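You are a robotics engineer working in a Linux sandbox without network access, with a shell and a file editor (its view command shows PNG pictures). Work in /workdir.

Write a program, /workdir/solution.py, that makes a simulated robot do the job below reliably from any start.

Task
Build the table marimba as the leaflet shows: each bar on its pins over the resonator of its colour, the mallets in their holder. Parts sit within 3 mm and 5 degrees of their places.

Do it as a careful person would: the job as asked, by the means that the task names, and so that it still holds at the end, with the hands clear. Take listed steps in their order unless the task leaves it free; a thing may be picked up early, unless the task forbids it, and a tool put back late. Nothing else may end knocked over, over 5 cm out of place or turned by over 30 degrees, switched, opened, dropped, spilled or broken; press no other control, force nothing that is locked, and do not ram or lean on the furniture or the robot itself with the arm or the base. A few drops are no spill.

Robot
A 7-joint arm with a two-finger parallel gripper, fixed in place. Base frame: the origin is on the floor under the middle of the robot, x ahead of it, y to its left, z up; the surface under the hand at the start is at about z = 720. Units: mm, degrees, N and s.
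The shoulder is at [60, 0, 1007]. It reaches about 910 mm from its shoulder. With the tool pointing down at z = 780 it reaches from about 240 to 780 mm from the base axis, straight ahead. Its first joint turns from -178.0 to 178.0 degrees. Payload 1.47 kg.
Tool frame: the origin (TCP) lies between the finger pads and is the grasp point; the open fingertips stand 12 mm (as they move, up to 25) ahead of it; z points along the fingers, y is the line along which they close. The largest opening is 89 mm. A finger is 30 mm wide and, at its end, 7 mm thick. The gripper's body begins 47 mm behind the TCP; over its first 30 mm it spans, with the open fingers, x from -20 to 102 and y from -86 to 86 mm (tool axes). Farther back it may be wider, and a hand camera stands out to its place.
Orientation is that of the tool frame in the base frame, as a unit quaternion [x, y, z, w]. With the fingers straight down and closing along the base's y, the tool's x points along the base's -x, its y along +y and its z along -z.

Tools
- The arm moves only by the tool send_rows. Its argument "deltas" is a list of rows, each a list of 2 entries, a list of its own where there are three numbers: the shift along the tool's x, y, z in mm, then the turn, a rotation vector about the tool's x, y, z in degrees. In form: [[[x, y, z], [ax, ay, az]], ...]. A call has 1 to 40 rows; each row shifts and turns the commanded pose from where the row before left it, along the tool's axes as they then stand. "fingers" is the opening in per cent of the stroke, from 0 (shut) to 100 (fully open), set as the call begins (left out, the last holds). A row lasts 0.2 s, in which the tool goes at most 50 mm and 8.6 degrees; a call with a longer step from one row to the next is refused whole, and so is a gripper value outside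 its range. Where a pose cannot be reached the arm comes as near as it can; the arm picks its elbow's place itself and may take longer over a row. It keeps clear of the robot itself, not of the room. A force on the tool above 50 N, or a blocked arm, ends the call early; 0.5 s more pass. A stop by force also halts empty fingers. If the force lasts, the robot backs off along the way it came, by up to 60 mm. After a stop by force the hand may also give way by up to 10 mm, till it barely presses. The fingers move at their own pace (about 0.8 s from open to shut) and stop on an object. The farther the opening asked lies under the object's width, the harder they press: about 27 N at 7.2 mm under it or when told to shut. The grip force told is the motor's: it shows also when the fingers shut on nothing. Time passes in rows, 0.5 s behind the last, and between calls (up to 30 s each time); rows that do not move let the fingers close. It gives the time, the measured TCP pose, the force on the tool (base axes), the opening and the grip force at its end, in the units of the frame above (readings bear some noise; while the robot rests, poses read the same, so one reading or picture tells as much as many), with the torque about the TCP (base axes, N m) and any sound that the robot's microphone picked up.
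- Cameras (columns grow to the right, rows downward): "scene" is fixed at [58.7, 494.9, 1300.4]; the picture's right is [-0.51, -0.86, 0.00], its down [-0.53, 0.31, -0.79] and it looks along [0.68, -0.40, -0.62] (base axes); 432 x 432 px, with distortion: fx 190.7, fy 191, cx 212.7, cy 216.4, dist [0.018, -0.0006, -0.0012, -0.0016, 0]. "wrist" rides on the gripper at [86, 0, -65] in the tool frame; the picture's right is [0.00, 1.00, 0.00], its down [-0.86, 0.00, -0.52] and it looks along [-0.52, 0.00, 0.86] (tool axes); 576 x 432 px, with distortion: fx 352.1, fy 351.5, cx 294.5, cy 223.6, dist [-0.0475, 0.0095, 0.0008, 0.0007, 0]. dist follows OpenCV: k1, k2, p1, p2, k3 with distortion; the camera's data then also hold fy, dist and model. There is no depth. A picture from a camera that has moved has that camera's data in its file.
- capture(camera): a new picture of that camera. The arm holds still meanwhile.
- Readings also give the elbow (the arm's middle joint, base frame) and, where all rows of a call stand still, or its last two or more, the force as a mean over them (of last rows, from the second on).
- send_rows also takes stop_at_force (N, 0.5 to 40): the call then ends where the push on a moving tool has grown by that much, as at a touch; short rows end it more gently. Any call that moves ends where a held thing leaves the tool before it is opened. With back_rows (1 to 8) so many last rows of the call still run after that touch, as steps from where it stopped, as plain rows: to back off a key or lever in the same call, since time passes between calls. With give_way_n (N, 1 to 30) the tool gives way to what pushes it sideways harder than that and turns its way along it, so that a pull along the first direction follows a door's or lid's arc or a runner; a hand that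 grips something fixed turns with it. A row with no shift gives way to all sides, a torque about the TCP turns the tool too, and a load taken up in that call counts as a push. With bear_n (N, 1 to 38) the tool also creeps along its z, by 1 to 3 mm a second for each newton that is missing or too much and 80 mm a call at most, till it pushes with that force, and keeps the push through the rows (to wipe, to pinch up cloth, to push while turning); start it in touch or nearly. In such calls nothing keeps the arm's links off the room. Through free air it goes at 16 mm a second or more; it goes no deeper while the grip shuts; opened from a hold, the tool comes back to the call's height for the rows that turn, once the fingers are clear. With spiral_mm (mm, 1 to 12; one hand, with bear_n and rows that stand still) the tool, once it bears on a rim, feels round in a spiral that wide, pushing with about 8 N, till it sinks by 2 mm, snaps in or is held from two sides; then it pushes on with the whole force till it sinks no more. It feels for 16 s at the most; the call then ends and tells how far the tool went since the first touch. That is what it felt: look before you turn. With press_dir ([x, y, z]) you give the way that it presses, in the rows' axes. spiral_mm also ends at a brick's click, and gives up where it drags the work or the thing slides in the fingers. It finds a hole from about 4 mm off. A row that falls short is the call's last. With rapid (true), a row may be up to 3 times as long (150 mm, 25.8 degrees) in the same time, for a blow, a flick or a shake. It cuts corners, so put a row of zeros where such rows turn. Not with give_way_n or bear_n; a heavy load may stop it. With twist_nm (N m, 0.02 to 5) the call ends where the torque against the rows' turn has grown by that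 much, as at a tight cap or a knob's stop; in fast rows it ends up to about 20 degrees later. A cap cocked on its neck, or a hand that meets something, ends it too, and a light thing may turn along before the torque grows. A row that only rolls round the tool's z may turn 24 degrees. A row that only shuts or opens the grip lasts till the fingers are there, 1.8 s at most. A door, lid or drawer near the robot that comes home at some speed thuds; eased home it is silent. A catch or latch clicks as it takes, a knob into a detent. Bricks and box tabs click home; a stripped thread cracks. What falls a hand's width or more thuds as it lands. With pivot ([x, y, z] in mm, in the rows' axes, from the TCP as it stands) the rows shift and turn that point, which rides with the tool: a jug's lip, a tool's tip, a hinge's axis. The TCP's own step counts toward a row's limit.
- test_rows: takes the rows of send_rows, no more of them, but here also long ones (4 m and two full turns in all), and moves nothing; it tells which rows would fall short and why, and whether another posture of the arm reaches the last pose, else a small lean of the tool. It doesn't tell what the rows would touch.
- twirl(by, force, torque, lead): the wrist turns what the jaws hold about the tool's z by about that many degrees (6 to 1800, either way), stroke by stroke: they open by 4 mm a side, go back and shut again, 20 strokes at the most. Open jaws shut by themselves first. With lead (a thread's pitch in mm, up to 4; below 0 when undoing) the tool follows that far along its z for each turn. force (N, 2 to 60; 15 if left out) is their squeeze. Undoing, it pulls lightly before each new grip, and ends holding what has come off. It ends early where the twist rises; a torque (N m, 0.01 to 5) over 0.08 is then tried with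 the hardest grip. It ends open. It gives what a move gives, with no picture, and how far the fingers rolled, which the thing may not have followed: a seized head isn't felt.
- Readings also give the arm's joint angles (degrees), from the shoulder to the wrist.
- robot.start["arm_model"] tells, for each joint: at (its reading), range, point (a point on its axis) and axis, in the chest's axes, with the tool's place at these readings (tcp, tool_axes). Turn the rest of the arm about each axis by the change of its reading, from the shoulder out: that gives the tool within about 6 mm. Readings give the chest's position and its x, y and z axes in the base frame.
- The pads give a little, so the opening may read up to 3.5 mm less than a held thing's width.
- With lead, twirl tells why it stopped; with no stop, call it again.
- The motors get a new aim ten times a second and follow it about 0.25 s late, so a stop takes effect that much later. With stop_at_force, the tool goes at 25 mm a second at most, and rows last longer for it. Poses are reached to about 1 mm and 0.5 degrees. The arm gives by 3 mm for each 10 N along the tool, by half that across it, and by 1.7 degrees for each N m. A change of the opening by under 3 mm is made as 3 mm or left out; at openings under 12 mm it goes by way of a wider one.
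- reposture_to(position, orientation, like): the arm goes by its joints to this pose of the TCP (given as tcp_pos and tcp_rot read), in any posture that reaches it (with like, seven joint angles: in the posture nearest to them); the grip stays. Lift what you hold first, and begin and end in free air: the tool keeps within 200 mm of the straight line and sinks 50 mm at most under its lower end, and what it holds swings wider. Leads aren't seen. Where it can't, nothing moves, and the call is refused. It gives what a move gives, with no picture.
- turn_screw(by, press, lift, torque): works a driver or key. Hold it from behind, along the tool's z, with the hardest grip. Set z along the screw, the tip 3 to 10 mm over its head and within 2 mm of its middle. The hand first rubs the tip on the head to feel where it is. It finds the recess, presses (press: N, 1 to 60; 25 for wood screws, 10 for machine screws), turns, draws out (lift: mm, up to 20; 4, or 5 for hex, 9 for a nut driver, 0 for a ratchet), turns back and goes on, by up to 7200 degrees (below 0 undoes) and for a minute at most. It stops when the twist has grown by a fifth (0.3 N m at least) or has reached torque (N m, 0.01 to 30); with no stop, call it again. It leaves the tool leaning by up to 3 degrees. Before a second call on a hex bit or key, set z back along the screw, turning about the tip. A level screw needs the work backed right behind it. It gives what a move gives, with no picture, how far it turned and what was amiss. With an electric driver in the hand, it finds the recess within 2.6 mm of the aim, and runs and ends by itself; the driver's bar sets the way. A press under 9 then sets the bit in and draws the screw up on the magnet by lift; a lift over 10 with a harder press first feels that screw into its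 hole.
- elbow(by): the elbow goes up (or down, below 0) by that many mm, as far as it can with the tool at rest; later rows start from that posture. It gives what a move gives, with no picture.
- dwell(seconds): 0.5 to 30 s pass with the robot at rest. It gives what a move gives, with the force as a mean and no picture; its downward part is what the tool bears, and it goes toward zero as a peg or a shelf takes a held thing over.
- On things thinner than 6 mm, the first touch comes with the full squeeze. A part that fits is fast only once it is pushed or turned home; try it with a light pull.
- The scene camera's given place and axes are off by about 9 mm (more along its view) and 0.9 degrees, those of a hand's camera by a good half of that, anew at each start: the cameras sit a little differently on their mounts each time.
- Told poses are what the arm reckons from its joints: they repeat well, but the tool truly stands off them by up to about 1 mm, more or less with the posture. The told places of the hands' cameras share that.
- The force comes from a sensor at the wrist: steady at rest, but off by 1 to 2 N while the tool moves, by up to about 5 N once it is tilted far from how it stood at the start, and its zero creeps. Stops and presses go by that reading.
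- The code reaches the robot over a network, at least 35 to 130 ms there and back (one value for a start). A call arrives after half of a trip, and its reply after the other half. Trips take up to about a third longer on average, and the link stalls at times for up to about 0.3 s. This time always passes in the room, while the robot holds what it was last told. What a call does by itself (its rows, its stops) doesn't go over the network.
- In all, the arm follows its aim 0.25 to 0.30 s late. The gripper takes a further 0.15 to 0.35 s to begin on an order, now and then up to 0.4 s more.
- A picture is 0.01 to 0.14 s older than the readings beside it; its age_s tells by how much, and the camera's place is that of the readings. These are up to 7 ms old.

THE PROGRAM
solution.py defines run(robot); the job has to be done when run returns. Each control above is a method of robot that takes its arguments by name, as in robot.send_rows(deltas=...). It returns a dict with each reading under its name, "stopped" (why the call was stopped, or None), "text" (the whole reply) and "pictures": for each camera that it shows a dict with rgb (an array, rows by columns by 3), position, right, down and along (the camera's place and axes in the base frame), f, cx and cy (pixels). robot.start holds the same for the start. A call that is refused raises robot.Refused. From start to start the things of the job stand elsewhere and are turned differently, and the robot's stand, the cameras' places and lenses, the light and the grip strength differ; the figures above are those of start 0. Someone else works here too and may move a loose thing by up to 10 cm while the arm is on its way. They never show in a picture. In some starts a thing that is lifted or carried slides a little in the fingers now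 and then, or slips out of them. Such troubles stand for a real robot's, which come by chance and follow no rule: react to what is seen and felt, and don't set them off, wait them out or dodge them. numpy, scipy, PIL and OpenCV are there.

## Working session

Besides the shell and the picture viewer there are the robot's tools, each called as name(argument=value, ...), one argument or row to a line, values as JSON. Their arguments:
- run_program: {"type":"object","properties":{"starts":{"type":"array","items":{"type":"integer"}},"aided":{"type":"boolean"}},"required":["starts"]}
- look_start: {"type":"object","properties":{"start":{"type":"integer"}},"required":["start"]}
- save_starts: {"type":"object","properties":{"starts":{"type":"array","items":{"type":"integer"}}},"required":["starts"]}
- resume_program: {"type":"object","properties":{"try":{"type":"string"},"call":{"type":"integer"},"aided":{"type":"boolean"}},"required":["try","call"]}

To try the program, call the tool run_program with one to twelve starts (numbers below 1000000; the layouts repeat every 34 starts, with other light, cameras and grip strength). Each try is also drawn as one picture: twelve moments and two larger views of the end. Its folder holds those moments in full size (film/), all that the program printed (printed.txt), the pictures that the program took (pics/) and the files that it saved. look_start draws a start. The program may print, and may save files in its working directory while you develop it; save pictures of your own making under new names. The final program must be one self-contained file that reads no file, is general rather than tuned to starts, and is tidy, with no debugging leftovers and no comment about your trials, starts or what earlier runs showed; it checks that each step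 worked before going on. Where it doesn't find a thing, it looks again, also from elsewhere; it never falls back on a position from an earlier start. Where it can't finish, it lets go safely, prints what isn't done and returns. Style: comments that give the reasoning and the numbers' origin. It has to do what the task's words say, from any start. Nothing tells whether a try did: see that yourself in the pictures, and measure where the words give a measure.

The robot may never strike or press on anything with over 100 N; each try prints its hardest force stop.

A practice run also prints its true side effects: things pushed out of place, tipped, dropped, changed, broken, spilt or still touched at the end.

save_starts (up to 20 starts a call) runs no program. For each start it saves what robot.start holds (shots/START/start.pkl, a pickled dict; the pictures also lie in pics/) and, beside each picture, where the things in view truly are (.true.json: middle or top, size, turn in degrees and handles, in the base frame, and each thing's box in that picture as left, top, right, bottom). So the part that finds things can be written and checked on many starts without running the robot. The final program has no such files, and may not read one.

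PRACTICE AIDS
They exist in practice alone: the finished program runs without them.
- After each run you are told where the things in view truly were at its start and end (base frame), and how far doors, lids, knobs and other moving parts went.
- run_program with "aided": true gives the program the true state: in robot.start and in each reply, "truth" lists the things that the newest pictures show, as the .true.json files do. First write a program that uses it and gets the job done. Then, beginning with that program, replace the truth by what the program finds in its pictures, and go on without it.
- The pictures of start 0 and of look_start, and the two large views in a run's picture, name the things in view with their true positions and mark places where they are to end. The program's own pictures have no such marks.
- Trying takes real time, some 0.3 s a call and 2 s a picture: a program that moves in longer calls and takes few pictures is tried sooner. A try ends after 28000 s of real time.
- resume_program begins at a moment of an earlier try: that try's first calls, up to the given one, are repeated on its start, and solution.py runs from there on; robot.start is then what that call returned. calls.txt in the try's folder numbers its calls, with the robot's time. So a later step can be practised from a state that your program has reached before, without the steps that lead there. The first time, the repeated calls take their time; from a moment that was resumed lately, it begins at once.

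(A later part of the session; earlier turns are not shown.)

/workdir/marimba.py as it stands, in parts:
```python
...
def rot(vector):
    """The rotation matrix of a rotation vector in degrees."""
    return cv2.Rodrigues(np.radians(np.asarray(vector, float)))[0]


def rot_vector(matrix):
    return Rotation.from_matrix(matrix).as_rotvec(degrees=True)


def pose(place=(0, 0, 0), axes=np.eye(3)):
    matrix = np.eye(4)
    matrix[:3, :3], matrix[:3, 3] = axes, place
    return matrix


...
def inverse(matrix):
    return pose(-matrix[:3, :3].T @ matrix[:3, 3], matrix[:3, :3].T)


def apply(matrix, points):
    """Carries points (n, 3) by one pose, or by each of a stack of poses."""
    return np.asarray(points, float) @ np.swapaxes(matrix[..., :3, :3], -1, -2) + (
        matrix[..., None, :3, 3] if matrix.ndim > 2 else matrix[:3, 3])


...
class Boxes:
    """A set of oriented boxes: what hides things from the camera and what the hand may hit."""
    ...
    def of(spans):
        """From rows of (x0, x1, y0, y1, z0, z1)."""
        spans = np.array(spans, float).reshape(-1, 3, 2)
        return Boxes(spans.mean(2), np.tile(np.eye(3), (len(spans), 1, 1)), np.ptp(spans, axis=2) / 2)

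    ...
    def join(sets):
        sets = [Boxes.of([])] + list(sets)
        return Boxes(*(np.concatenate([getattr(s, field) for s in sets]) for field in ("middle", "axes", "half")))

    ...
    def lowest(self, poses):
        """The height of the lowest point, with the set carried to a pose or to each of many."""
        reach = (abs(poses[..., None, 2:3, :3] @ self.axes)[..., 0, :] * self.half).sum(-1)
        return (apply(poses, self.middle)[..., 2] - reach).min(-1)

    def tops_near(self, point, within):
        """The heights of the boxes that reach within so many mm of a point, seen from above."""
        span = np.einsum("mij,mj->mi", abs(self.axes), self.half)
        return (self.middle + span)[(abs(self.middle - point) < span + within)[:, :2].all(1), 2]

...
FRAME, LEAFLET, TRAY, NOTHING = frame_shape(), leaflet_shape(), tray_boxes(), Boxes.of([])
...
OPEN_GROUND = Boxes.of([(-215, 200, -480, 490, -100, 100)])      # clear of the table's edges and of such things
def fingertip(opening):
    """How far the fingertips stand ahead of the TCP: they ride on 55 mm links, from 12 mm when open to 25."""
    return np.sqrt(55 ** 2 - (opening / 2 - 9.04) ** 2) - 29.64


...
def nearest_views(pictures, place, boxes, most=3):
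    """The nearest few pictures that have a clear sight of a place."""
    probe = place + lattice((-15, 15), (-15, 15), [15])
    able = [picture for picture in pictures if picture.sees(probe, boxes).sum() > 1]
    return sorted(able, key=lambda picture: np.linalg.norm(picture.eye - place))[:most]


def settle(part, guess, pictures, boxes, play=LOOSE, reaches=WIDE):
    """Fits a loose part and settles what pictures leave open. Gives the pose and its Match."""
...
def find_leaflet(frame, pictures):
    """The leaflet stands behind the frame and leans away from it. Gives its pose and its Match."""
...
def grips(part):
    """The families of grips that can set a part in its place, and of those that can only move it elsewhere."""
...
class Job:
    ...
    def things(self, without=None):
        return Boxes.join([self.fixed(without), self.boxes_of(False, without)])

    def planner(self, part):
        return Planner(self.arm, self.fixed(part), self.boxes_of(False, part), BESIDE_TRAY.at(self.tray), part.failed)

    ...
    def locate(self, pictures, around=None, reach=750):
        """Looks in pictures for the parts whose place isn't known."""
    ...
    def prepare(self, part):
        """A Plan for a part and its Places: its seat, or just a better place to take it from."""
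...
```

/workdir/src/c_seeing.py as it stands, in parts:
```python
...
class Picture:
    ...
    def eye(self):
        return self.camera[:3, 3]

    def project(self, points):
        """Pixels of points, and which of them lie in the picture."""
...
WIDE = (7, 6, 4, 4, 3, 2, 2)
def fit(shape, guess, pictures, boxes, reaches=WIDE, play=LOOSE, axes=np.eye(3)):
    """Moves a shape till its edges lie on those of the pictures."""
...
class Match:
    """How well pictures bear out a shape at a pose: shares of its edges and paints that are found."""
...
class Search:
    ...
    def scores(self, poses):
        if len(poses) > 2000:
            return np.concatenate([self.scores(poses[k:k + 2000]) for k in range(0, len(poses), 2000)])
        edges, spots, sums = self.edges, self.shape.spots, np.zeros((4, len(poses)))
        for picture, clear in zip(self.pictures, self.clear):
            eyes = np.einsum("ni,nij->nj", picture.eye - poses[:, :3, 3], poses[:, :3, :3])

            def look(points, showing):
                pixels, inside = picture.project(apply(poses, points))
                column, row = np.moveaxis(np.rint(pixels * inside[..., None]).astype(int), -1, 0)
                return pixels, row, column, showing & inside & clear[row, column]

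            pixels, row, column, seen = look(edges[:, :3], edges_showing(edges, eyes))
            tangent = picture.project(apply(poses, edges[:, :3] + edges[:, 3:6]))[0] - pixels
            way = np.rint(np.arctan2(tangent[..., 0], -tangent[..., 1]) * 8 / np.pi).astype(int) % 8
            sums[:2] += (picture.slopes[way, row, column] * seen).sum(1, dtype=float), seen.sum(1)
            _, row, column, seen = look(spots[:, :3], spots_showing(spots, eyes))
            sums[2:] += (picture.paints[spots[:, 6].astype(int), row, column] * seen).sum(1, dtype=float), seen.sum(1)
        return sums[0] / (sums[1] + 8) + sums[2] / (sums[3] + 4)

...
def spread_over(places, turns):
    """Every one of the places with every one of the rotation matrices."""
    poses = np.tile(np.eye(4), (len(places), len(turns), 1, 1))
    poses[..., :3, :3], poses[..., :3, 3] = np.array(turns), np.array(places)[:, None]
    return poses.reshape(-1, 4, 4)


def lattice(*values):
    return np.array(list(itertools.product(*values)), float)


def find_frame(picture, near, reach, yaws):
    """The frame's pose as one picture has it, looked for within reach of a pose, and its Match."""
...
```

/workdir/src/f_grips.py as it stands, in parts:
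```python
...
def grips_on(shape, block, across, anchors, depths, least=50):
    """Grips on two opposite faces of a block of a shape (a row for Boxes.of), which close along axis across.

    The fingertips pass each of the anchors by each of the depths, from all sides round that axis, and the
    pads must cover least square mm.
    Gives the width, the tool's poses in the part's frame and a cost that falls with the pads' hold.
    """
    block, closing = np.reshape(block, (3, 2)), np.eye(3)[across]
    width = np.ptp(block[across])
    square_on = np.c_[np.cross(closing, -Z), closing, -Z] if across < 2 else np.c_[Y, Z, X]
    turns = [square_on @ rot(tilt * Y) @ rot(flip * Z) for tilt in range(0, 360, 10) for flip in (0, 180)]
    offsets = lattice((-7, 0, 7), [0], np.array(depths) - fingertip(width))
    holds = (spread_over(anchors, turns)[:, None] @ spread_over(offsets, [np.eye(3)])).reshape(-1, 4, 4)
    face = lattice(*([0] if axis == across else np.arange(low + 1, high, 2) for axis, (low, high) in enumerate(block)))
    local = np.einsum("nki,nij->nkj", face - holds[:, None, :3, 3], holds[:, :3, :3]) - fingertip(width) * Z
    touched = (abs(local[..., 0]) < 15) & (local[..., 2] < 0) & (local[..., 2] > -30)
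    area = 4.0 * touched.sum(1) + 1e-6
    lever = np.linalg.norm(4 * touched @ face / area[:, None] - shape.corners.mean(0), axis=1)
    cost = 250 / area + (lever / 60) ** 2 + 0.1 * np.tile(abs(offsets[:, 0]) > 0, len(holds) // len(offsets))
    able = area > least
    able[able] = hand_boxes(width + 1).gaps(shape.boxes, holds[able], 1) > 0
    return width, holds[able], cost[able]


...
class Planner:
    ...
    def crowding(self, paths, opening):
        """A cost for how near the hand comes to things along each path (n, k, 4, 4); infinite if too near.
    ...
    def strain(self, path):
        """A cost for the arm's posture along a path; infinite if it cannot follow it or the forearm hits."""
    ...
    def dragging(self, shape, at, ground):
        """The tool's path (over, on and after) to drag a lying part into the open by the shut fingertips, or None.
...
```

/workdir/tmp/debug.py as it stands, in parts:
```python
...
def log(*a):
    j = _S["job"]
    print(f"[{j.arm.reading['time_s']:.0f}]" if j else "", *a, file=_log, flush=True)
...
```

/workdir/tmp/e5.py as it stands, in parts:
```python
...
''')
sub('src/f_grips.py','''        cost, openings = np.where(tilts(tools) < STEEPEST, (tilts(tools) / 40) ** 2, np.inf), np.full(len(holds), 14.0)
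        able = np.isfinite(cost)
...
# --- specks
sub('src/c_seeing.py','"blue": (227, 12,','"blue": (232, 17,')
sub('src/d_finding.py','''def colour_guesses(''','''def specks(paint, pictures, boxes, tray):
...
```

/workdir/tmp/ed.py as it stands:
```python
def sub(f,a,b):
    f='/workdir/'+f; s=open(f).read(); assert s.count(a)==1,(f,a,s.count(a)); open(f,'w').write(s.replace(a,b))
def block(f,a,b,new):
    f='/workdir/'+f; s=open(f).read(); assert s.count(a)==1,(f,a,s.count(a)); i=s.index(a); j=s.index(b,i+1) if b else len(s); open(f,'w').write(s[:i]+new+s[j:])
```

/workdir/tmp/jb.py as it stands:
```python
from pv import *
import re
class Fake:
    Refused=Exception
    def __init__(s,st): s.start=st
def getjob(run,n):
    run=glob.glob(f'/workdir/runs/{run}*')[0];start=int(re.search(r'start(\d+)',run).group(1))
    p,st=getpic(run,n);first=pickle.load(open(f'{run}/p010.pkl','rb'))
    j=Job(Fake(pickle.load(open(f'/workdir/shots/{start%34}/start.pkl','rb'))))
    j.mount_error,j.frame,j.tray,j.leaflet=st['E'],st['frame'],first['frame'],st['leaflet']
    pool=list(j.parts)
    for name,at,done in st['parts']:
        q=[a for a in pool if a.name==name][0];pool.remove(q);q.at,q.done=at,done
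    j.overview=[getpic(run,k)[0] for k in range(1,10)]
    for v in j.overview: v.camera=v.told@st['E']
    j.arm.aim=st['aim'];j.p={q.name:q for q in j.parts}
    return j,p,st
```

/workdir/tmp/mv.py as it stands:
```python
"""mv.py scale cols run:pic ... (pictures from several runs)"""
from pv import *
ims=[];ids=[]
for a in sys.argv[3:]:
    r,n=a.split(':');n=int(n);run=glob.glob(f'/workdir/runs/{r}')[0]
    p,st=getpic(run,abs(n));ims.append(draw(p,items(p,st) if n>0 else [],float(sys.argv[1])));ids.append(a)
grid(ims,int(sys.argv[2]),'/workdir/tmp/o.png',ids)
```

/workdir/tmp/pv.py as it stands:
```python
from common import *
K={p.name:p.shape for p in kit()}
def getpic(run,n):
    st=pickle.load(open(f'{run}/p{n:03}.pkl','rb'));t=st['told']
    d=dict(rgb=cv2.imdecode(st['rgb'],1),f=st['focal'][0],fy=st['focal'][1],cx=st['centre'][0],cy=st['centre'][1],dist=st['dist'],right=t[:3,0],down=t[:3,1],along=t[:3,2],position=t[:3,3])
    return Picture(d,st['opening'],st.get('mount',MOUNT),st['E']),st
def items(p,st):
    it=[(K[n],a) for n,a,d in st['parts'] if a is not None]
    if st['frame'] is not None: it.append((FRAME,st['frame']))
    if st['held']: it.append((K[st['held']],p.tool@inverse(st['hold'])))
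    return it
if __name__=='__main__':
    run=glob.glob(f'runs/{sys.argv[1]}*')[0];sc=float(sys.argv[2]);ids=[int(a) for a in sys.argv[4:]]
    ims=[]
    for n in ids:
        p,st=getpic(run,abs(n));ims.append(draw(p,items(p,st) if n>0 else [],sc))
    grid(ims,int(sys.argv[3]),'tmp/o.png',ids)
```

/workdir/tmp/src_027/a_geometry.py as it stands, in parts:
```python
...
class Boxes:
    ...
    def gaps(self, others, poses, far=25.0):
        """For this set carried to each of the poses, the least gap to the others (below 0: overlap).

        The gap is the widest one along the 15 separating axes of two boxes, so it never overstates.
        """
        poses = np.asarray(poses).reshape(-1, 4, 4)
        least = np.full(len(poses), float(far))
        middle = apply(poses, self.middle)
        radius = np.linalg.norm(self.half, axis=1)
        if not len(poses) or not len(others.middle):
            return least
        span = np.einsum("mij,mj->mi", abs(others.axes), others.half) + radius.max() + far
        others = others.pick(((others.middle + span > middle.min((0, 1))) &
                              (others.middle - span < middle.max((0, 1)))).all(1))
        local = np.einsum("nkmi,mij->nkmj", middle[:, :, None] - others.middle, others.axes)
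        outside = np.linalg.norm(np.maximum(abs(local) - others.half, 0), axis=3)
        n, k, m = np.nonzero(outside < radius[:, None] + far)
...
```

View /workdir/runs/038_start115/film.png

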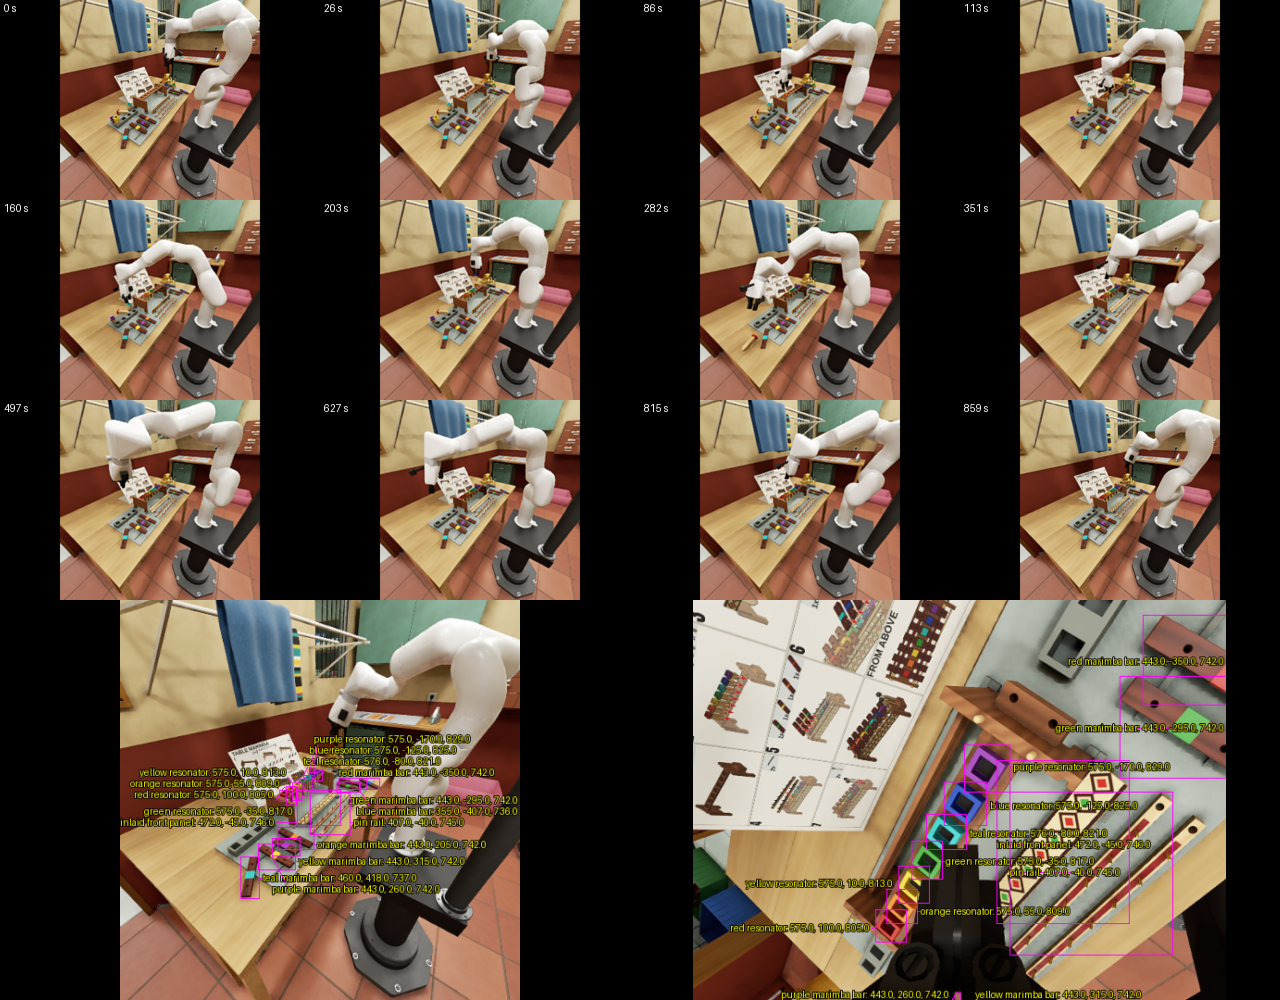

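```bash
cd /workdir && export OMP_NUM_THREADS=1 OPENBLAS_NUM_THREADS=1 && python tmp/mv.py 1.3 2 038_start115:-40 038_start115:-41 038_start115:-42 038_start115:-52
```

```text
(no output)
```

View /workdir/tmp/o.png

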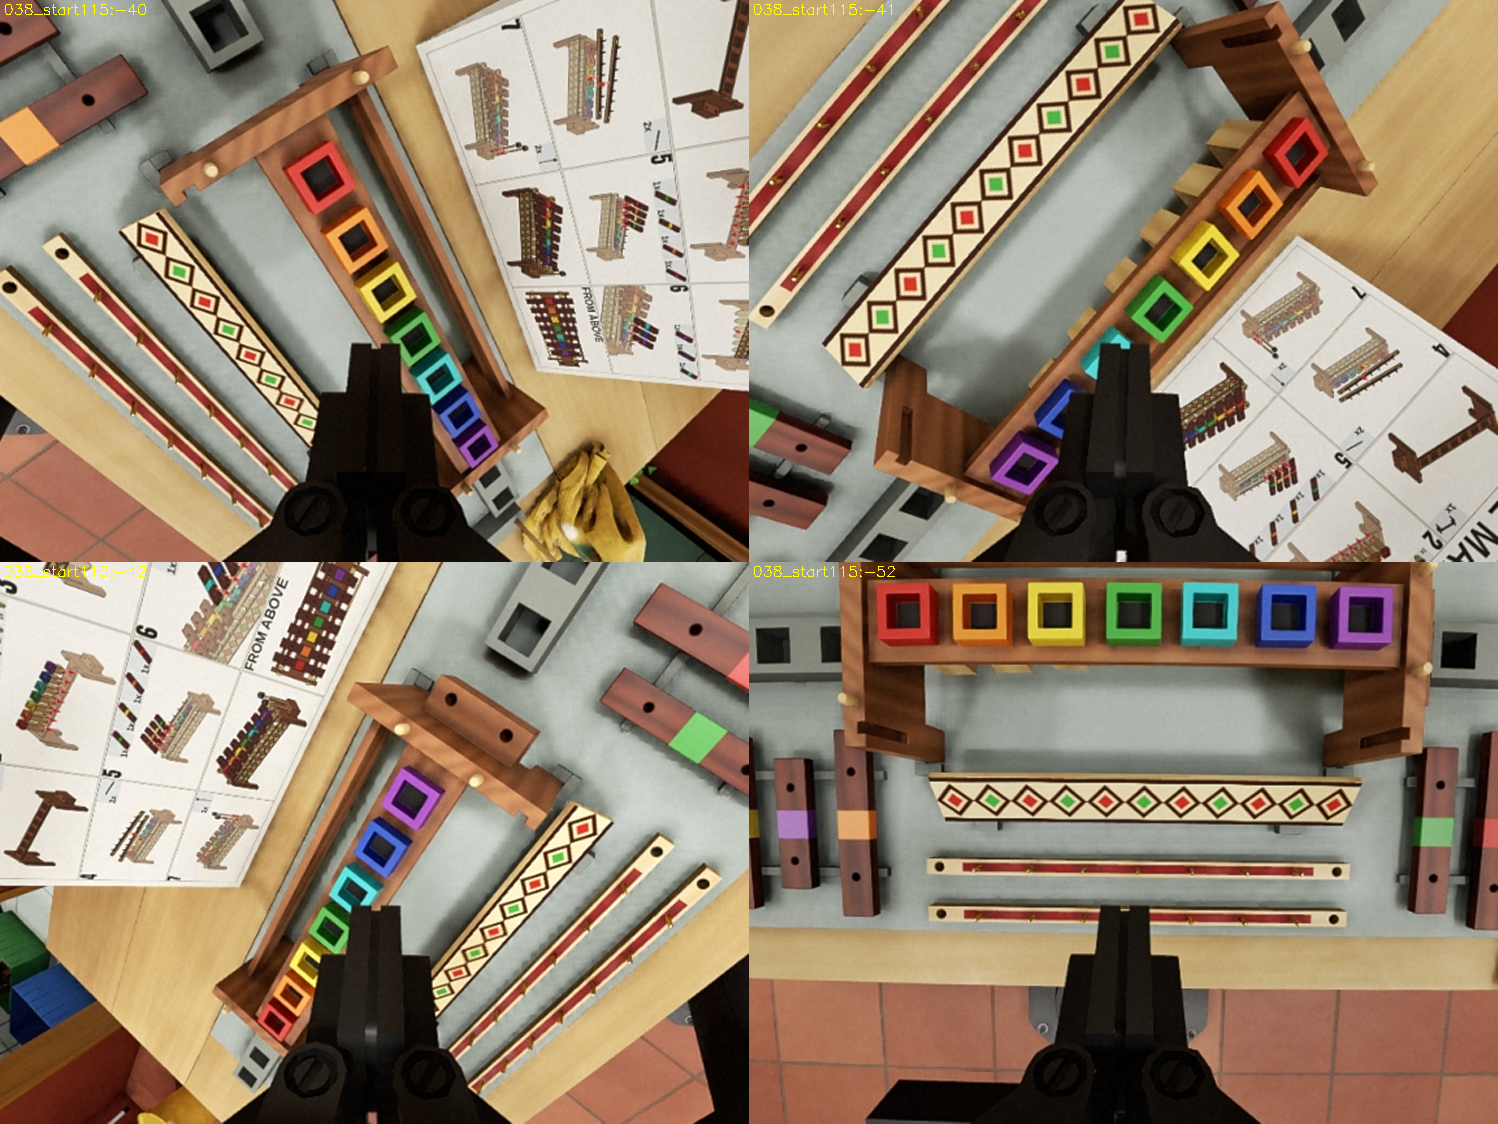

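```bash
cd /workdir && for d in runs/0{2[4-9],3}*; do [ -f $d/printed.txt ] || continue; n=$(grep -c "slipped out" $d/printed.txt); ok=$(grep -c "is built" $d/printed.txt); [ $n -gt 0 -o $ok -eq 0 ] && echo "$(basename $d) ok=$ok $(grep "slipped out" $d/printed.txt | sed 's/:.*//; s/.* //' | tr '\n' ' ')"; done | column -c 200; ls -d runs/0{2[4-9],3}* | wc -l; grep -l "panel slipped" runs/*/printed.txt
```

```text
70
runs/019_start9/printed.txt
runs/025_start35/printed.txt
runs/038_start115/printed.txt
runs/038_start124/printed.txtbash: column: command not found
```

```bash
cd /workdir/tmp && export OMP_NUM_THREADS=1 OPENBLAS_NUM_THREADS=1 && cat > t54.py <<'E'
from jb import *
j,p,st=getjob('038_start115',52)
part=j.p['panel'];part.at=None
pics=[getpic('/workdir/runs/038_start115',k)[0] for k in (40,41,42,52)]
for roll in range(-80,91,15):
    g=j.tray@pose((-103,-10,26),rot(90*Z)@rot(roll*X))
    at=fit(part.shape,g,pics,j.things(),(12,9)+WIDE);m=Match(part.shape,at,pics,j.things())
    l=inverse(j.tray)@at
    print(roll,l[:3,3].round(1),l[:3,0].round(3),l[:3,2].round(2),round(m.edges,2),round(m.ends,2),round(m.paint,2),m.count)
E
python t54.py; cd ..; python tmp/mv.py 1.2 2 038_start116:-100 038_start116:-101 038_start116:-102 038_start116:-103; grep -n "pic\|!\|RED BAR" runs/038_start116/log.txt | sed -n '/RED BAR/,$p' | cut -c1-60 | sed 's/lag.*//' | head -60 | column -c 200
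```

```text
-80 [-104.7  -10.2   18.4] [ 0.  1. -0.] [-0.91  0.    0.41] 0.82 0.33 0.15 486
-65 [-106.3   -9.2   25.2] [ 0.  1. -0.] [-0.76  0.    0.65] 0.76 0.43 0.85 488
-50 [-106.3   -9.    25.2] [ 0.    1.   -0.01] [-0.76  0.    0.65] 0.77 0.46 0.84 484
-35 [-102.2   -9.5   29.3] [-0.    1.    0.02] [-0.57 -0.02  0.82] 0.53 0.27 0.94 478
-20 [-99.7  -8.1  18.4] [-0.01  1.   -0.01] [-0.46  0.    0.89] 0.64 0.53 0.7 330
-5 [-95.4  -8.8  23.7] [-0.    1.   -0.01] [-0.45  0.    0.89] 0.48 0.48 0.92 331
10 [-106.1   -8.9   31.9] [-0.    1.    0.01] [ 0.3  -0.01  0.95] 0.58 0.5 1.0 464
25 [-105.9   -8.3   29.1] [-0.    1.    0.02] [ 0.54 -0.02  0.84] 0.6 0.52 0.59 445
40 [-106.3   -8.6   27.7] [0.   1.   0.01] [ 0.8  -0.    0.61] 0.74 0.42 0.72 476
55 [-106.3   -9.1   27.7] [0.   1.   0.01] [ 0.8  -0.    0.61] 0.74 0.47 0.7 477
70 [-106.3   -8.8   27.6] [0.   1.   0.01] [ 0.8  -0.    0.61] 0.75 0.46 0.69 477
85 [-106.3   -8.8   27.6] [0.   1.   0.01] [ 0.8 -0.   0.6] 0.75 0.46 0.69 477bash: column: command not found
```

```bash
cd /workdir && for d in runs/0{2[4-9],3}*; do [ -f $d/printed.txt ] || continue; n=$(grep -c "slipped out" $d/printed.txt); ok=$(grep -c "is built" $d/printed.txt); [ $n -gt 0 -o $ok -eq 0 ] && echo -n "$(basename $d) ok=$ok $(grep "slipped out" $d/printed.txt | sed 's/:.*//; s/.* //' | cut -c1-3 | tr '\n' ' ')| "; done; echo; grep "pic\|! put\|! appr\| BAR" runs/038_start116/log.txt | sed -n '/RED BAR/,$p' | cut -c1-60 | sed 's/lag.*//; s/  */ /g' | head -50 | tr '\n' ' '; grep -A3 -B6 "put the panel slipped" runs/038_start124/log.txt runs/025_start35/log.txt runs/019_start9/log.txt | cut -d- -f2- | cut -c1-130 | grep -v "! travel\|! line"; grep PANEL runs/038_start124/log.txt runs/025_start35/log.txt runs/019_start9/log.txt | cut -c1-120
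```

```text
025_start13 ok=1 res | 025_start24 ok=0 res | 025_start35 ok=1 pan | 025_start50 ok=1 res res bar | 025_start6 ok=1 res res | 026_start39 ok=1 rai | 026_start42 ok=0 res | 026_start45 ok=0 | 026_start57 ok=0 | 026_start58 ok=1 bar | 026_start61 ok=0 res | 027_start61 ok=0 | 028_start61 ok=0 | 029_start4 ok=0 | 030_start61 ok=0 | 031_start45 ok=0 | 032_start4 ok=0 | 033_start55 ok=1 bar | 033_start95 ok=1 rai bar | 034_start49 ok=0 | 035_start49 ok=0 | 036_start49 ok=0 | 037_start105 ok=1 bar bar | 037_start106 ok=0 | 037_start107 ok=0 | 038_start114 ok=1 rai rai | 038_start115 ok=0 pan | 038_start116 ok=0 res bar bar | 038_start117 ok=1 bar | 038_start118 ok=0 bar | 038_start119 ok=1 bar bar | 038_start120 ok=1 res | 038_start121 ok=1 bar | 038_start122 ok=1 bar | 038_start123 ok=1 res bar | 038_start124 ok=1 pan bar bar bar bar bar | 
[498] RED BAR [ 444. -251. 742.] cost 1.7 w28/42 tilt 10/10 [505] pic 63  [516] ! put the red bar slipped out of the fingers [516] ORANGE BAR [444. 304. 742.] cost 1.8 w28/42 tilt 0/0 d [522] pic 64  [534] pic 65  [541] pic 66  [541] YELLOW BAR [444. 414. 742.] cost 2.4 w28/42 tilt 0/0 d [547] pic 67  [559] ! put the yellow bar slipped out of the fingers [559] GREEN BAR [ 443. -196. 742.] cost 1.3 w28/42 tilt 10/ [567] pic 68  [580] pic 69  [590] pic 70  [618] pic 71  [622] pic 72  [627] pic 73  [630] pic 74  [657] pic 75  [686] pic 76  [690] pic 77  [694] pic 78  [698] pic 79  [720] pic 80  [722] pic 81  [726] pic 82  [730] pic 83  [730] RED BAR [435. 415. 726.] cost 8.4 w28/42 tilt 0/0 drop [736] pic 84  [741] pic 85  [746] pic 86  [753] pic 87  [756] pic 88  [758] pic 89  [762] pic 90  [766] pic 91  [768] pic 92  [770] pic 93  [774] pic 94  [774] RED BAR [692. 1. 733.] NO PLAN [774] ! approach the hand finds no room to take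 the red ba [774] YELLOW BAR [569. 189. 877.] cost 2.3 w28/42 tilt 13/0  [784] pic 95  [799] pic 96  [807] pic 97  [809] pic 98  [812] pic 99  [817] pic 100  [820] pic 101  [825] pic 102  runs/038_start124/log.txt:[318] PANEL [398. -40. 753.] cost 1.0 w6/20 tilt 10/10 drop 0 final True hold [-4.35  0.   24.
runs/038_start124/log.txt:[357] PANEL [398. -41. 753.] cost 1.1 w6/20 tilt 10/10 drop 0 final True hold [-4.35  0.   24.
runs/025_start35/log.txt:[314] PANEL [401. -40. 754.] cost 1.0 w6/20 tilt 10/10 drop 0 final True hold [-4.35  0.   24.6
runs/025_start35/log.txt:[389] PANEL [400. -40. 754.] cost 1.0 w6/20 tilt 10/10 drop 0 final True hold [-4.35  0.   24.6
runs/019_start9/log.txt:[330] PANEL [452.  10. 754.] cost 0.9 w6/20 tilt 10/10 drop 0 final True hold [ 4.35  0.   24.65
runs/019_start9/log.txt:[362] PANEL [453.  12. 754.] cost 0.9 w6/20 tilt 10/10 drop 0 final True hold [-4.35  0.   24.65
```

```bash
cd /workdir && cat > tmp/slips.py <<'E'
import glob,re,sys,os
for d in sorted(glob.glob('/workdir/runs/0*')):
    if int(os.path.basename(d)[:3])<int(sys.argv[1]) or not os.path.exists(d+'/log.txt'): continue
    L=open(d+'/log.txt').read().split('\n');F=None;took=0
    for i,l in enumerate(L):
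        m=re.match(r'\[\d+\] frame \[\s*([-\d.]+)\s+([-\d.]+)',l)
        if m: F=float(m[1]),float(m[2])
        if 'took:' in l: took=int(l[1:l.index(']')]);ti=i
        m=re.match(r'\[(\d+)\]\s+! (put|take) the (.*) slipped out',l)
        if m and F:
            name=m[3].upper()
            def pos(l):
                v=[float(x) for x in re.findall(r'-?\d+\.',l[l.index(name):])[:3]];return f'({v[0]-F[0]:.0f},{v[1]-F[1]:.0f},{v[2]-720:.0f})'
            prev=[x for x in L[:i] if f'] {name} [' in x][-1];nx=[x for x in L[i:] if f'] {name} [' in x][:2]
            nxt=' '.join(pos(x)+('NOPLAN' if 'NO PLAN' in x else 'c'+x.split('cost ')[1][:4]) for x in nx[:1+('NO PLAN' in ''.join(nx[:1]))])
            ph='lift' if m[2]=='take' else 'pics%d'%sum(' pic ' in x for x in L[ti:i])
            print(os.path.basename(d).replace('start',''),m[3],ph,'+%d'%(int(m[1])-took) if m[2]=='put' else '',pos(prev),'->',nxt)
E
python tmp/slips.py 19; python -c "import mujoco" 2>&1 | tail -1
```

```text
019_13 rail pics0 +0 (-209,-5,16) -> (-168,-5,16)c2.2 
019_18 yellow resonator lift  (9,520,17) -> (9,519,17)c8.1 
019_2 orange resonator pics0 +1 (76,-269,106) -> (117,-188,26)c1.4 
019_2 yellow bar pics0 +1 (-205,390,18) -> (-208,367,18)c2.4 
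019_4 orange resonator lift  (15,-260,105) -> (15,-248,104)c2.0 
019_4 green bar lift  (-132,-260,21) -> (-131,-259,21)c2.1 
019_6 yellow resonator lift  (62,377,99) -> 
019_6 purple resonator pics2 +10 (15,349,67) -> 
019_9 red resonator pics0 +1 (-49,482,18) -> (-109,466,18)c8.9 
019_9 panel lift  (-124,-5,34) -> (-123,-3,34)c0.9 
022_13 mallet pics0 +4 (16,-430,156) -> (-254,-141,11)c4.9 
022_13 mallet pics0 +11 (-170,-500,12) -> (-70,272,23)c8.4 
022_24 rail lift  (-210,-5,16) -> (-212,-5,16)c2.0 
022_24 red bar pics0 +2 (-146,-316,22) -> (-141,-319,22)c2.1 
022_24 yellow bar pics0 +1 (-132,350,22) -> (-130,351,22)c2.0 
022_24 blue bar pics0 +3 (-165,-390,21) -> (-148,-371,22)c2.1 
022_24 blue bar pics2 +11 (-148,-371,22) -> 
022_6 green resonator pics0 +4 (93,-398,91) -> (231,-300,24)c1.3 
022_6 green resonator pics0 +4 (233,-303,18) -> (109,-429,25)c1.9 
025_13 yellow resonator lift  (16,405,98) -> (15,404,98)c1.8 
025_24 yellow resonator lift  (108,411,98) -> (195,416,16)c2.1 
025_35 panel lift  (-124,-5,34) -> (-125,-5,34)c1.0 
025_50 yellow resonator lift  (15,405,98) -> (15,405,98)c1.8 
025_50 blue resonator pics0 +2 (-40,-379,74) -> (-88,-402,39)c5.7 
025_50 blue bar pics0 +1 (-133,-370,22) -> (-130,-420,18)c3.8 
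025_6 green resonator pics0 +2 (93,-397,91) -> (30,-382,61)c1.7 
025_6 teal resonator pics0 +2 (79,255,83) -> (78,340,10)c5.2 
026_39 rail lift  (-210,-5,16) -> (-243,-46,7)c4.8 
026_42 blue resonator pics0 +2 (66,-403,74) -> 
026_58 teal bar pics0 +2 (-190,480,6) -> (-188,482,5)c2.8 
026_61 red resonator lift  (-20,193,26) -> 
033_55 yellow bar pics0 +1 (-132,350,22) -> (-132,318,28)c3.4 
033_95 rail lift  (-168,-5,17) -> (-210,-4,17)c4.0 
033_95 orange bar pics0 +2 (-132,240,22) -> (-132,288,22)c2.8 
037_105 orange bar lift  (-132,240,21) -> (-132,229,21)c2.5 
037_105 green bar lift  (-132,-260,21) -> (-133,-260,21)c2.5 
038_114 rail lift  (-210,-5,15) -> (-211,-5,15)c2.4 
038_114 rail pics0 +4 (-211,-5,15) -> (-197,-6,15)c2.3 
038_115 panel pics0 +1 (-124,-5,33) -> (-108,-8,13)NOPLAN (-91,3,27)c1.1 
038_116 red resonator pics0 +10 (59,355,26) -> (-12,600,17)c2.7 
038_116 red bar pics0 +4 (-131,-315,22) -> (-140,351,6)c8.4 
038_116 yellow bar pics0 +4 (-131,350,22) -> (-6,125,157)c2.3 
038_117 teal bar pics0 +3 (-148,455,14) -> (22,98,166)c2.7 
038_118 yellow bar pics0 +1 (-130,337,22) -> (-127,345,22)c2.7 
038_119 blue bar pics0 +3 (-168,-406,20) -> (-24,-213,15)NOPLAN (-24,-214,15)c27.2
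038_119 blue bar lift  (-114,-214,15) -> (-124,-208,15)c2.9 
038_120 red resonator lift  (15,295,114) -> (14,295,114)c2.0 
038_121 red bar pics0 +3 (-132,-315,21) -> (-156,223,5)c8.5 
038_122 orange bar pics0 +1 (-109,230,21) -> (-162,213,24)c3.8 
038_123 yellow resonator pics0 +2 (66,553,16) -> (126,465,16)c8.1 
038_123 green bar lift  (-132,-260,21) -> (-131,-258,21)c2.7 
038_124 panel lift  (-124,-5,33) -> (-124,-6,33)c1.1 
038_124 red bar pics0 +1 (-132,-315,22) -> (-132,-316,22)c2.2 
038_124 orange bar lift  (-132,240,25) -> (-136,235,22)c2.7 
038_124 green bar pics0 +3 (-132,-258,22) -> (-10,-61,150)c2.1 
038_124 red bar pics0 +1 (-132,-316,22) -> (-136,-287,21)c2.2 
038_124 teal bar pics0 +3 (-158,458,13) -> (-138,-368,8)c5.5 
```

```bash
cd /workdir/tmp && export OMP_NUM_THREADS=1 OPENBLAS_NUM_THREADS=1 && cp -r ../src src_038 && cat > e1.py <<'E'
from ed import *
sub('src/a_geometry.py',"""        poses = np.asarray(poses).reshape(-1, 4, 4)
        least =""","""        poses = np.asarray(poses).reshape(-1, 4, 4)
        if len(poses) > 200:        # in batches, to spare memory
            return np.concatenate([self.gaps(others, poses[k:k + 200], far) for k in range(0, len(poses), 200)])
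        least =""")
sub('src/c_seeing.py',"""        if len(poses) > 2000:
            return np.concatenate([self.scores(poses[k:k + 2000]) for k in range(0, len(poses), 2000)])""","""        if len(poses) > 1000:
            return np.concatenate([self.scores(poses[k:k + 1000]) for k in range(0, len(poses), 1000)])""")
E
python e1.py; cd ..; ./mk.sh; cd tmp; cat > t55.py <<'E'
from jb import *
import tracemalloc,time
j,p,st=getjob('038_start118',10)
tracemalloc.start()
def T(name,f):
    tracemalloc.reset_peak();b=tracemalloc.get_traced_memory()[0];t=time.time();r=f();c,pk=tracemalloc.get_traced_memory();print(name,round((pk-b)/1e6),'kept',round((c-b)/1e6),round(time.time()-t,1));return r
for n in ('red resonator','red bar','rail','panel','mallet'):
    part=j.p[n];part.grips,part.spare_grips=T('grips '+n,lambda:grips(part));T('prepare',lambda:j.prepare(part))
for q in j.parts:q.at=None
T('locate',lambda:j.locate(j.overview))
T('frame',lambda:find_frame(j.overview[0],j.frame,160,(-2.5,0,2.5)))
T('leaf',lambda:find_leaflet(j.frame,j.overview))
E
python t55.py; cd ..; python tmp/mv.py 1.3 2 038_start116:91 038_start116:101
```

```text
grips red resonator 47 kept 1 0.6
prepare 8 kept 1 4.5
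grips red bar 151 kept 1 0.7
prepare 12 kept 2 1.5
grips rail 161 kept 0 0.6
prepare 9 kept 1 1.8
grips panel 253 kept 0 1.0
prepare 10 kept 1 1.2
grips mallet 4 kept 0 0.0
prepare 8 kept 0 1.0
locate 130 kept 99 47.5
frame 17 kept 0 0.5
leaf 28 kept 0 4.2
```

View /workdir/tmp/o.png

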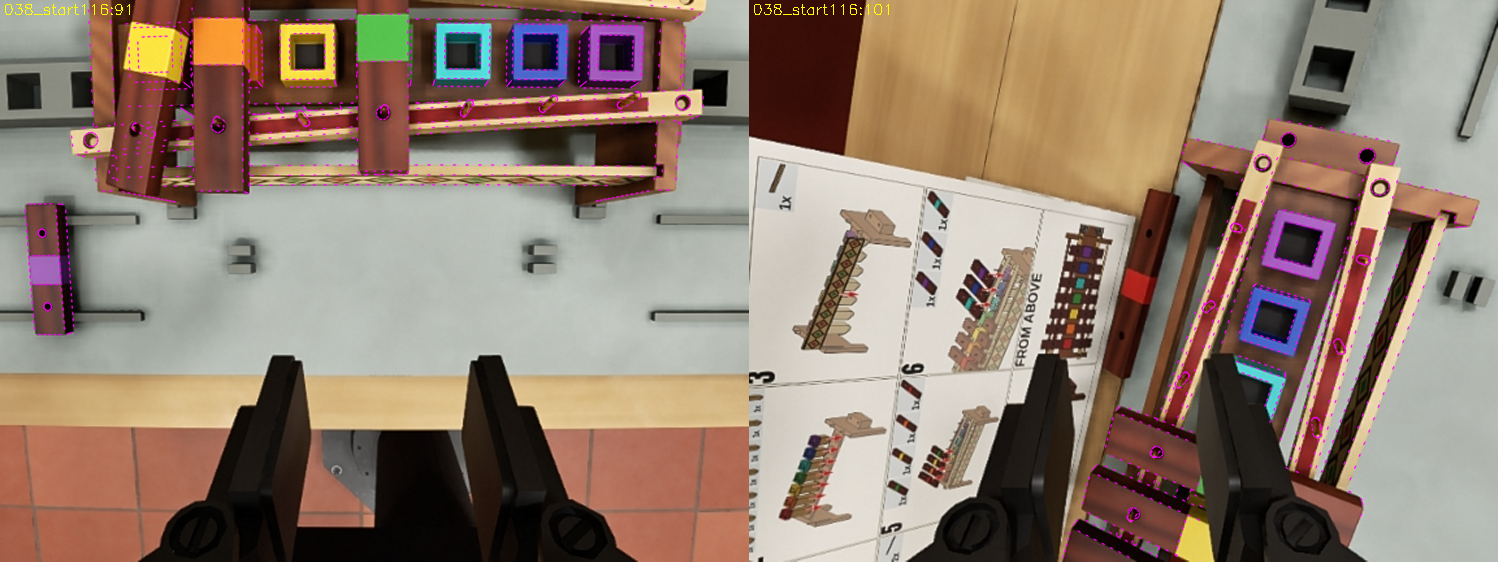

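```bash
cd /workdir/tmp && export OMP_NUM_THREADS=1 OPENBLAS_NUM_THREADS=1 && cat > e1.py <<'E'
from ed import *
sub('src/f_grips.py',"""    local = np.einsum("nki,nij->nkj", face - holds[:, None, :3, 3], holds[:, :3, :3]) - fingertip(width) * Z
    touched = (abs(local[..., 0]) < 15) & (local[..., 2] < 0) & (local[..., 2] > -30)
""","""    pads = np.linalg.inv(holds @ pose((fingertip(width) - 15) * Z))     # a pad is 30 mm square
    touched = np.array([(abs(apply(pad, face)) < 15).all(1) for pad in pads])
""")
E
python e1.py; cd ..; ./mk.sh; cd tmp; cat > t56.py <<'E'
from jb import *
import time
j,p,st=getjob('038_start116',101)
print(apply(inverse(j.tray),j.leaflet[:3,3]),rot_vector(j.leaflet[:3,:3]))
part=j.p['red bar']
pics=[getpic('/workdir/runs/038_start116',k)[0] for k in range(87,95)]
part.at=None;j.locate(pics);print(inverse(j.tray)@part.at)
pl=j.planner(part);t=time.time();part.grips,_=grips(part);print(time.time()-t,len(part.grips[0][1]))
print(pl.dragging(part.shape,part.at,OPEN_GROUND.at(j.tray)))
things=j.things(part);shape=part.shape;at=part.at
print(shape.boxes.gaps(things,at), shape.boxes.gaps(LEAFLET.boxes.at(j.leaflet),at))
middle = shape.ends.mean(0)
for spot in apply(at, middle + 0.6 * np.r_[shape.ends - middle, [0 * Z]]):
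    spot[2] = shape.boxes.at(at).tops_near(spot, 0).max()
    piece = Boxes.of([(-13, 13, -13, 13, shape.boxes.lowest(at) + 2 - spot[2], 0)])
    for h in (90,270,255):
        way=spread_over(np.outer(np.linspace(0,250,11), rot(h * Z) @ X), [np.eye(3)])@pose(spot)
        print(spot,h,piece.gaps(things,way).round(1))
    turns = [rot(yaw * Z) @ rot((180 + pitch) * Y) @ rot(roll * X)
                 for yaw, pitch, roll in lattice(range(0, 360, 30), (0, 12, -12, 25, -25, 45, -45), (0, 20, -20, 38, -38))]
    tools = spread_over(7 * np.array([0 * Z, X, -X, Y, -Y]), turns)
    corners = np.c_[-np.sign(tools[:, 2, :2].round(2)) * (13, 7), np.full(len(tools), fingertip(0))]
    tools[:, :3, 3] -= np.einsum("nij,nj->ni", tools[:, :3, :3], corners)
    c=pl.crowding(np.stack([pose(q)@tools for q in (spot+45*Z,spot)],1),0);print(np.isfinite(c).sum(),np.sort(c)[:5],[round(pl.strain(np.array([pose(spot)@tools[k]])),1) for k in np.argsort(c)[:8]])
E
python t56.py
```

```text
[128.6   88.74   5.48] [ 0.15 29.73 -0.34]Traceback (most recent call last):
  File "/workdir/tmp/t56.py", line 7, in <module>
    part.at=None;j.locate(pics);print(inverse(j.tray)@part.at)
                                      ~~~~~~~~~~~~~~~^~~~~~~~
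ValueError: matmul: Input operand 1 does not have enough dimensions (has 0, gufunc core with signature (n?,k),(k,m?)->(n?,m?) requires 1)
```

```bash
cd /workdir/tmp && export OMP_NUM_THREADS=1 OPENBLAS_NUM_THREADS=1 && python - <<'E'
s=open('t56.py').read()
s=s.replace("part.at=None;j.locate(pics);","""part.at=None;pics+=[p];v=nearest_views(pics,np.array([694,1,732.]),j.things(),4);print(len(v));part.at,m=settle(part,pose((694,1,732),rot(90*Z)@rot(20*X)),v,j.things());print(m.edges,m.paint,m.count);""")
open('t56.py','w').write(s)
E
python t56.py; grep -n "red bar\|RED BAR" ../runs/038_start116/log.txt | tail -22 | cut -c1-100
```

```text
[128.6   88.74   5.48] [ 0.15 29.73 -0.34]
4
0.9695945945945946 1.0 292
[[  0.02  -0.93   0.38 119.21]
 [  1.     0.02   0.   -63.14]
 [ -0.01   0.38   0.93  11.24]
 [  0.     0.     0.     1.  ]]
0.21087408065795898 4632
None
[-5.34] [-5.34]
[695.03  30.06 742.83] 90 [-6.  -5.9 -5.7 -5.6 -5.5 -5.4 -5.2 -5.1 -5.  -4.9 -4.7]
[695.03  30.06 742.83] 270 [-6.  -6.1 -6.3 -6.4 -3.3 -3.3 -3.3 -3.3 -3.3 -3.3 -3.3]
[695.03  30.06 742.83] 255 [ -6.   -7.2  -7.2  -7.2  -7.2  -7.2 -17.2  -7.2  -7.2  -7.2  -7.2]
0 [inf inf inf inf inf] [np.float64(1.0), np.float64(0.4), np.float64(0.6), np.float64(0.3), np.float64(0.3), np.float64(1.2), np.float64(0.8), np.float64(1.2)]
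[694.13 -27.66 742.83] 90 [-5.5 -5.4 -5.3 -5.1 -5.  -4.9 -4.8 -4.6 -4.5 -4.4 -4.3]
[694.13 -27.66 742.83] 270 [-5.5 -5.6 -4.2 -4.2 -4.2 -4.2 -4.2 -4.2 -4.2 -4.2 -4.2]
[694.13 -27.66 742.83] 255 [-5.5 -7.2 -7.2 -7.2 -7.2 -7.2 -7.2 -7.2 -7.2 -7.2 -7.2]
0 [inf inf inf inf inf] [np.float64(1.2), np.float64(0.6), np.float64(0.4), inf, np.float64(0.3), np.float64(1.5), np.float64(1.1), np.float64(0.8)]
[694.58   1.2  742.83] 90 [-5.8 -5.6 -5.5 -5.4 -5.3 -5.1 -5.  -4.9 -4.7 -4.6 -4.5]
[694.58   1.2  742.83] 270 [-5.8 -5.9 -6.  -3.8 -3.8 -3.8 -3.8 -3.8 -3.8 -3.8 -3.8]
[694.58   1.2  742.83] 255 [ -5.8  -7.2  -7.2  -7.2  -7.2 -12.1  -7.2  -7.2  -7.2  -7.2  -7.2]
0 [inf inf inf inf inf] [np.float64(1.1), np.float64(0.5), np.float64(0.5), np.float64(0.3), np.float64(0.3), np.float64(1.3), np.float64(1.0), np.float64(1.0)]
179:[516]   ! travel the red bar slipped out of the fingers
180:[516]   ! line_up the red bar slipped out of the fingers
181:[516]   ! put the red bar slipped out of the fingers
248:[730] RED BAR [435. 415. 726.] cost 8.4 w28/42 tilt 0/0 drop 0 final True hold [ 0.    0.   28.9
250:[736]   located; missing ['red bar', 'yellow bar']
253:[746]   located; missing ['red bar', 'yellow bar']
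263:[774] RED BAR [692.   1. 733.] NO PLAN
264:[774]   ! approach the hand finds no room to take the red bar
267:[784]   located; missing ['red bar']
284:[825] RED BAR [693.   1. 734.] NO PLAN
285:[825]   ! approach the hand finds no room to take the red bar
294:[858]   located; missing ['red bar']
303:[882]   located; missing ['red bar']
306:[896]   located; missing ['red bar']
312:[912]   located; missing ['red bar']
323:[939] RED BAR [692.  -0. 735.] NO PLAN
324:[939]   ! approach the hand finds no room to take the red bar
333:[975]   located; missing ['red bar']
344:[1000] RED BAR [693.   2. 732.] NO PLAN
345:[1000]   ! approach the hand finds no room to take the red bar
355:[1037] RED BAR [520.  19. 758.] NO PLAN
356:[1037]   ! approach the hand finds no room to take the red bar
```

```bash
cd /workdir/tmp && export OMP_NUM_THREADS=1 OPENBLAS_NUM_THREADS=1 && cat > t57.py <<'E'
from jb import *
j,p,st=getjob('038_start115',52)
part=j.p['panel'];part.at=None
pics=[getpic('/workdir/runs/038_start115',k)[0] for k in (40,41,42,52)]
at=j.tray@pose((-103,-10,26),rot(90*Z)@rot(55*X))
at=fit(part.shape,at,pics,j.things(),(12,9)+WIDE)
xs,zs=np.meshgrid(np.arange(-180,180,.25),np.arange(32,-32,-.25))
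ims=[]
for pic in pics:
    s=np.sign((pic.eye-at[:3,3])@at[:3,1])
    px=pic.project(apply(at,np.c_[xs.ravel(),np.full(xs.size,3.05*s),zs.ravel()]))[0].reshape(*xs.shape,2)
    im=cv2.remap(pic.rgb,px.astype(np.float32),None,cv2.INTER_CUBIC).clip(0,255).astype(np.uint8)
    for x in (-168.9,0,168.9): im[::4,int((x+180)*4)]=(0,0,255)
    for z in (-24,0,24): im[int((32-z)*4),::4]=(0,0,255)
    ims.append(im)
cv2.imwrite('o.png',np.vstack(ims)[...,::-1])
E
python t57.py; grep -n "MALLET\|mallet" ../runs/037_start106/log.txt | cut -c1-110 | head -20; grep "frame \[" ../runs/037_start106/log.txt | cut -c1-200
```

```text
218:[607] MALLET [ 542. -415.  876.] cost 1.9 w24/38 tilt 0/0 drop 0 final True hold [ 0.    0.   11.28]
226:[638]   sits mallet 1 edges 0.89 n 40 [ 4.61 -0.18 -0.05 -0.29  1.91 -0.09]
227:[638] MALLET [ 469. -412.  876.] cost 1.8 w24/38 tilt 1/0 drop 0 final True hold [ 0.    0.   11.28]
235:[671]   sits mallet 1 edges 0.89 n 40 [-1.97 -3.51 -0.11  1.13 -1.11 -0.02]
246:[681]   sits mallet 3 edges 0.89 n 42 [ 5.02 -0.36 -0.11 -0.19  2.68  0.04]
247:[681]   NOT SITTING mallet 3 edges 0.89 n 33 [-1.97 -3.51 -0.11  1.13 -1.11 -0.02]
250:[690]   located; missing ['mallet']
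262:[719] MALLET [ 717. -126.  769.] NO PLAN
263:[719]   ! approach the hand finds no room to take the mallet
274:[736]   sits mallet 3 edges 0.90 n 46 [ 5.35 -0.33 -0.11 -0.12  2.55  0.06]
278:[745] MALLET [ 753. -143.  846.] NO PLAN
279:[745]   ! approach the hand finds no room to take the mallet
290:[758]   sits mallet 3 edges 0.90 n 46 [ 5.32 -0.12 -0.11 -0.08  2.56  0.09]
293:[768]   located; missing ['mallet']
305:[796] MALLET [ 705. -171.  754.] NO PLAN
306:[796]   ! approach the hand finds no room to take the mallet
317:[812]   sits mallet 3 edges 0.90 n 46 [ 5.45 -0.38 -0.11 -0.04  2.43  0.05]
321:[821] MALLET [ 706. -168.  761.] NO PLAN
325:[841]   located; missing ['mallet']
336:[869]   located; missing ['mallet']
[30] frame [526.46  15.33 720.22] [ 0.01 -0.02  0.01] E [-0.71 -1.87 -2.26 -0.32 -0.09 -0.37] leaflet [698.33   0.05 725.36]
```

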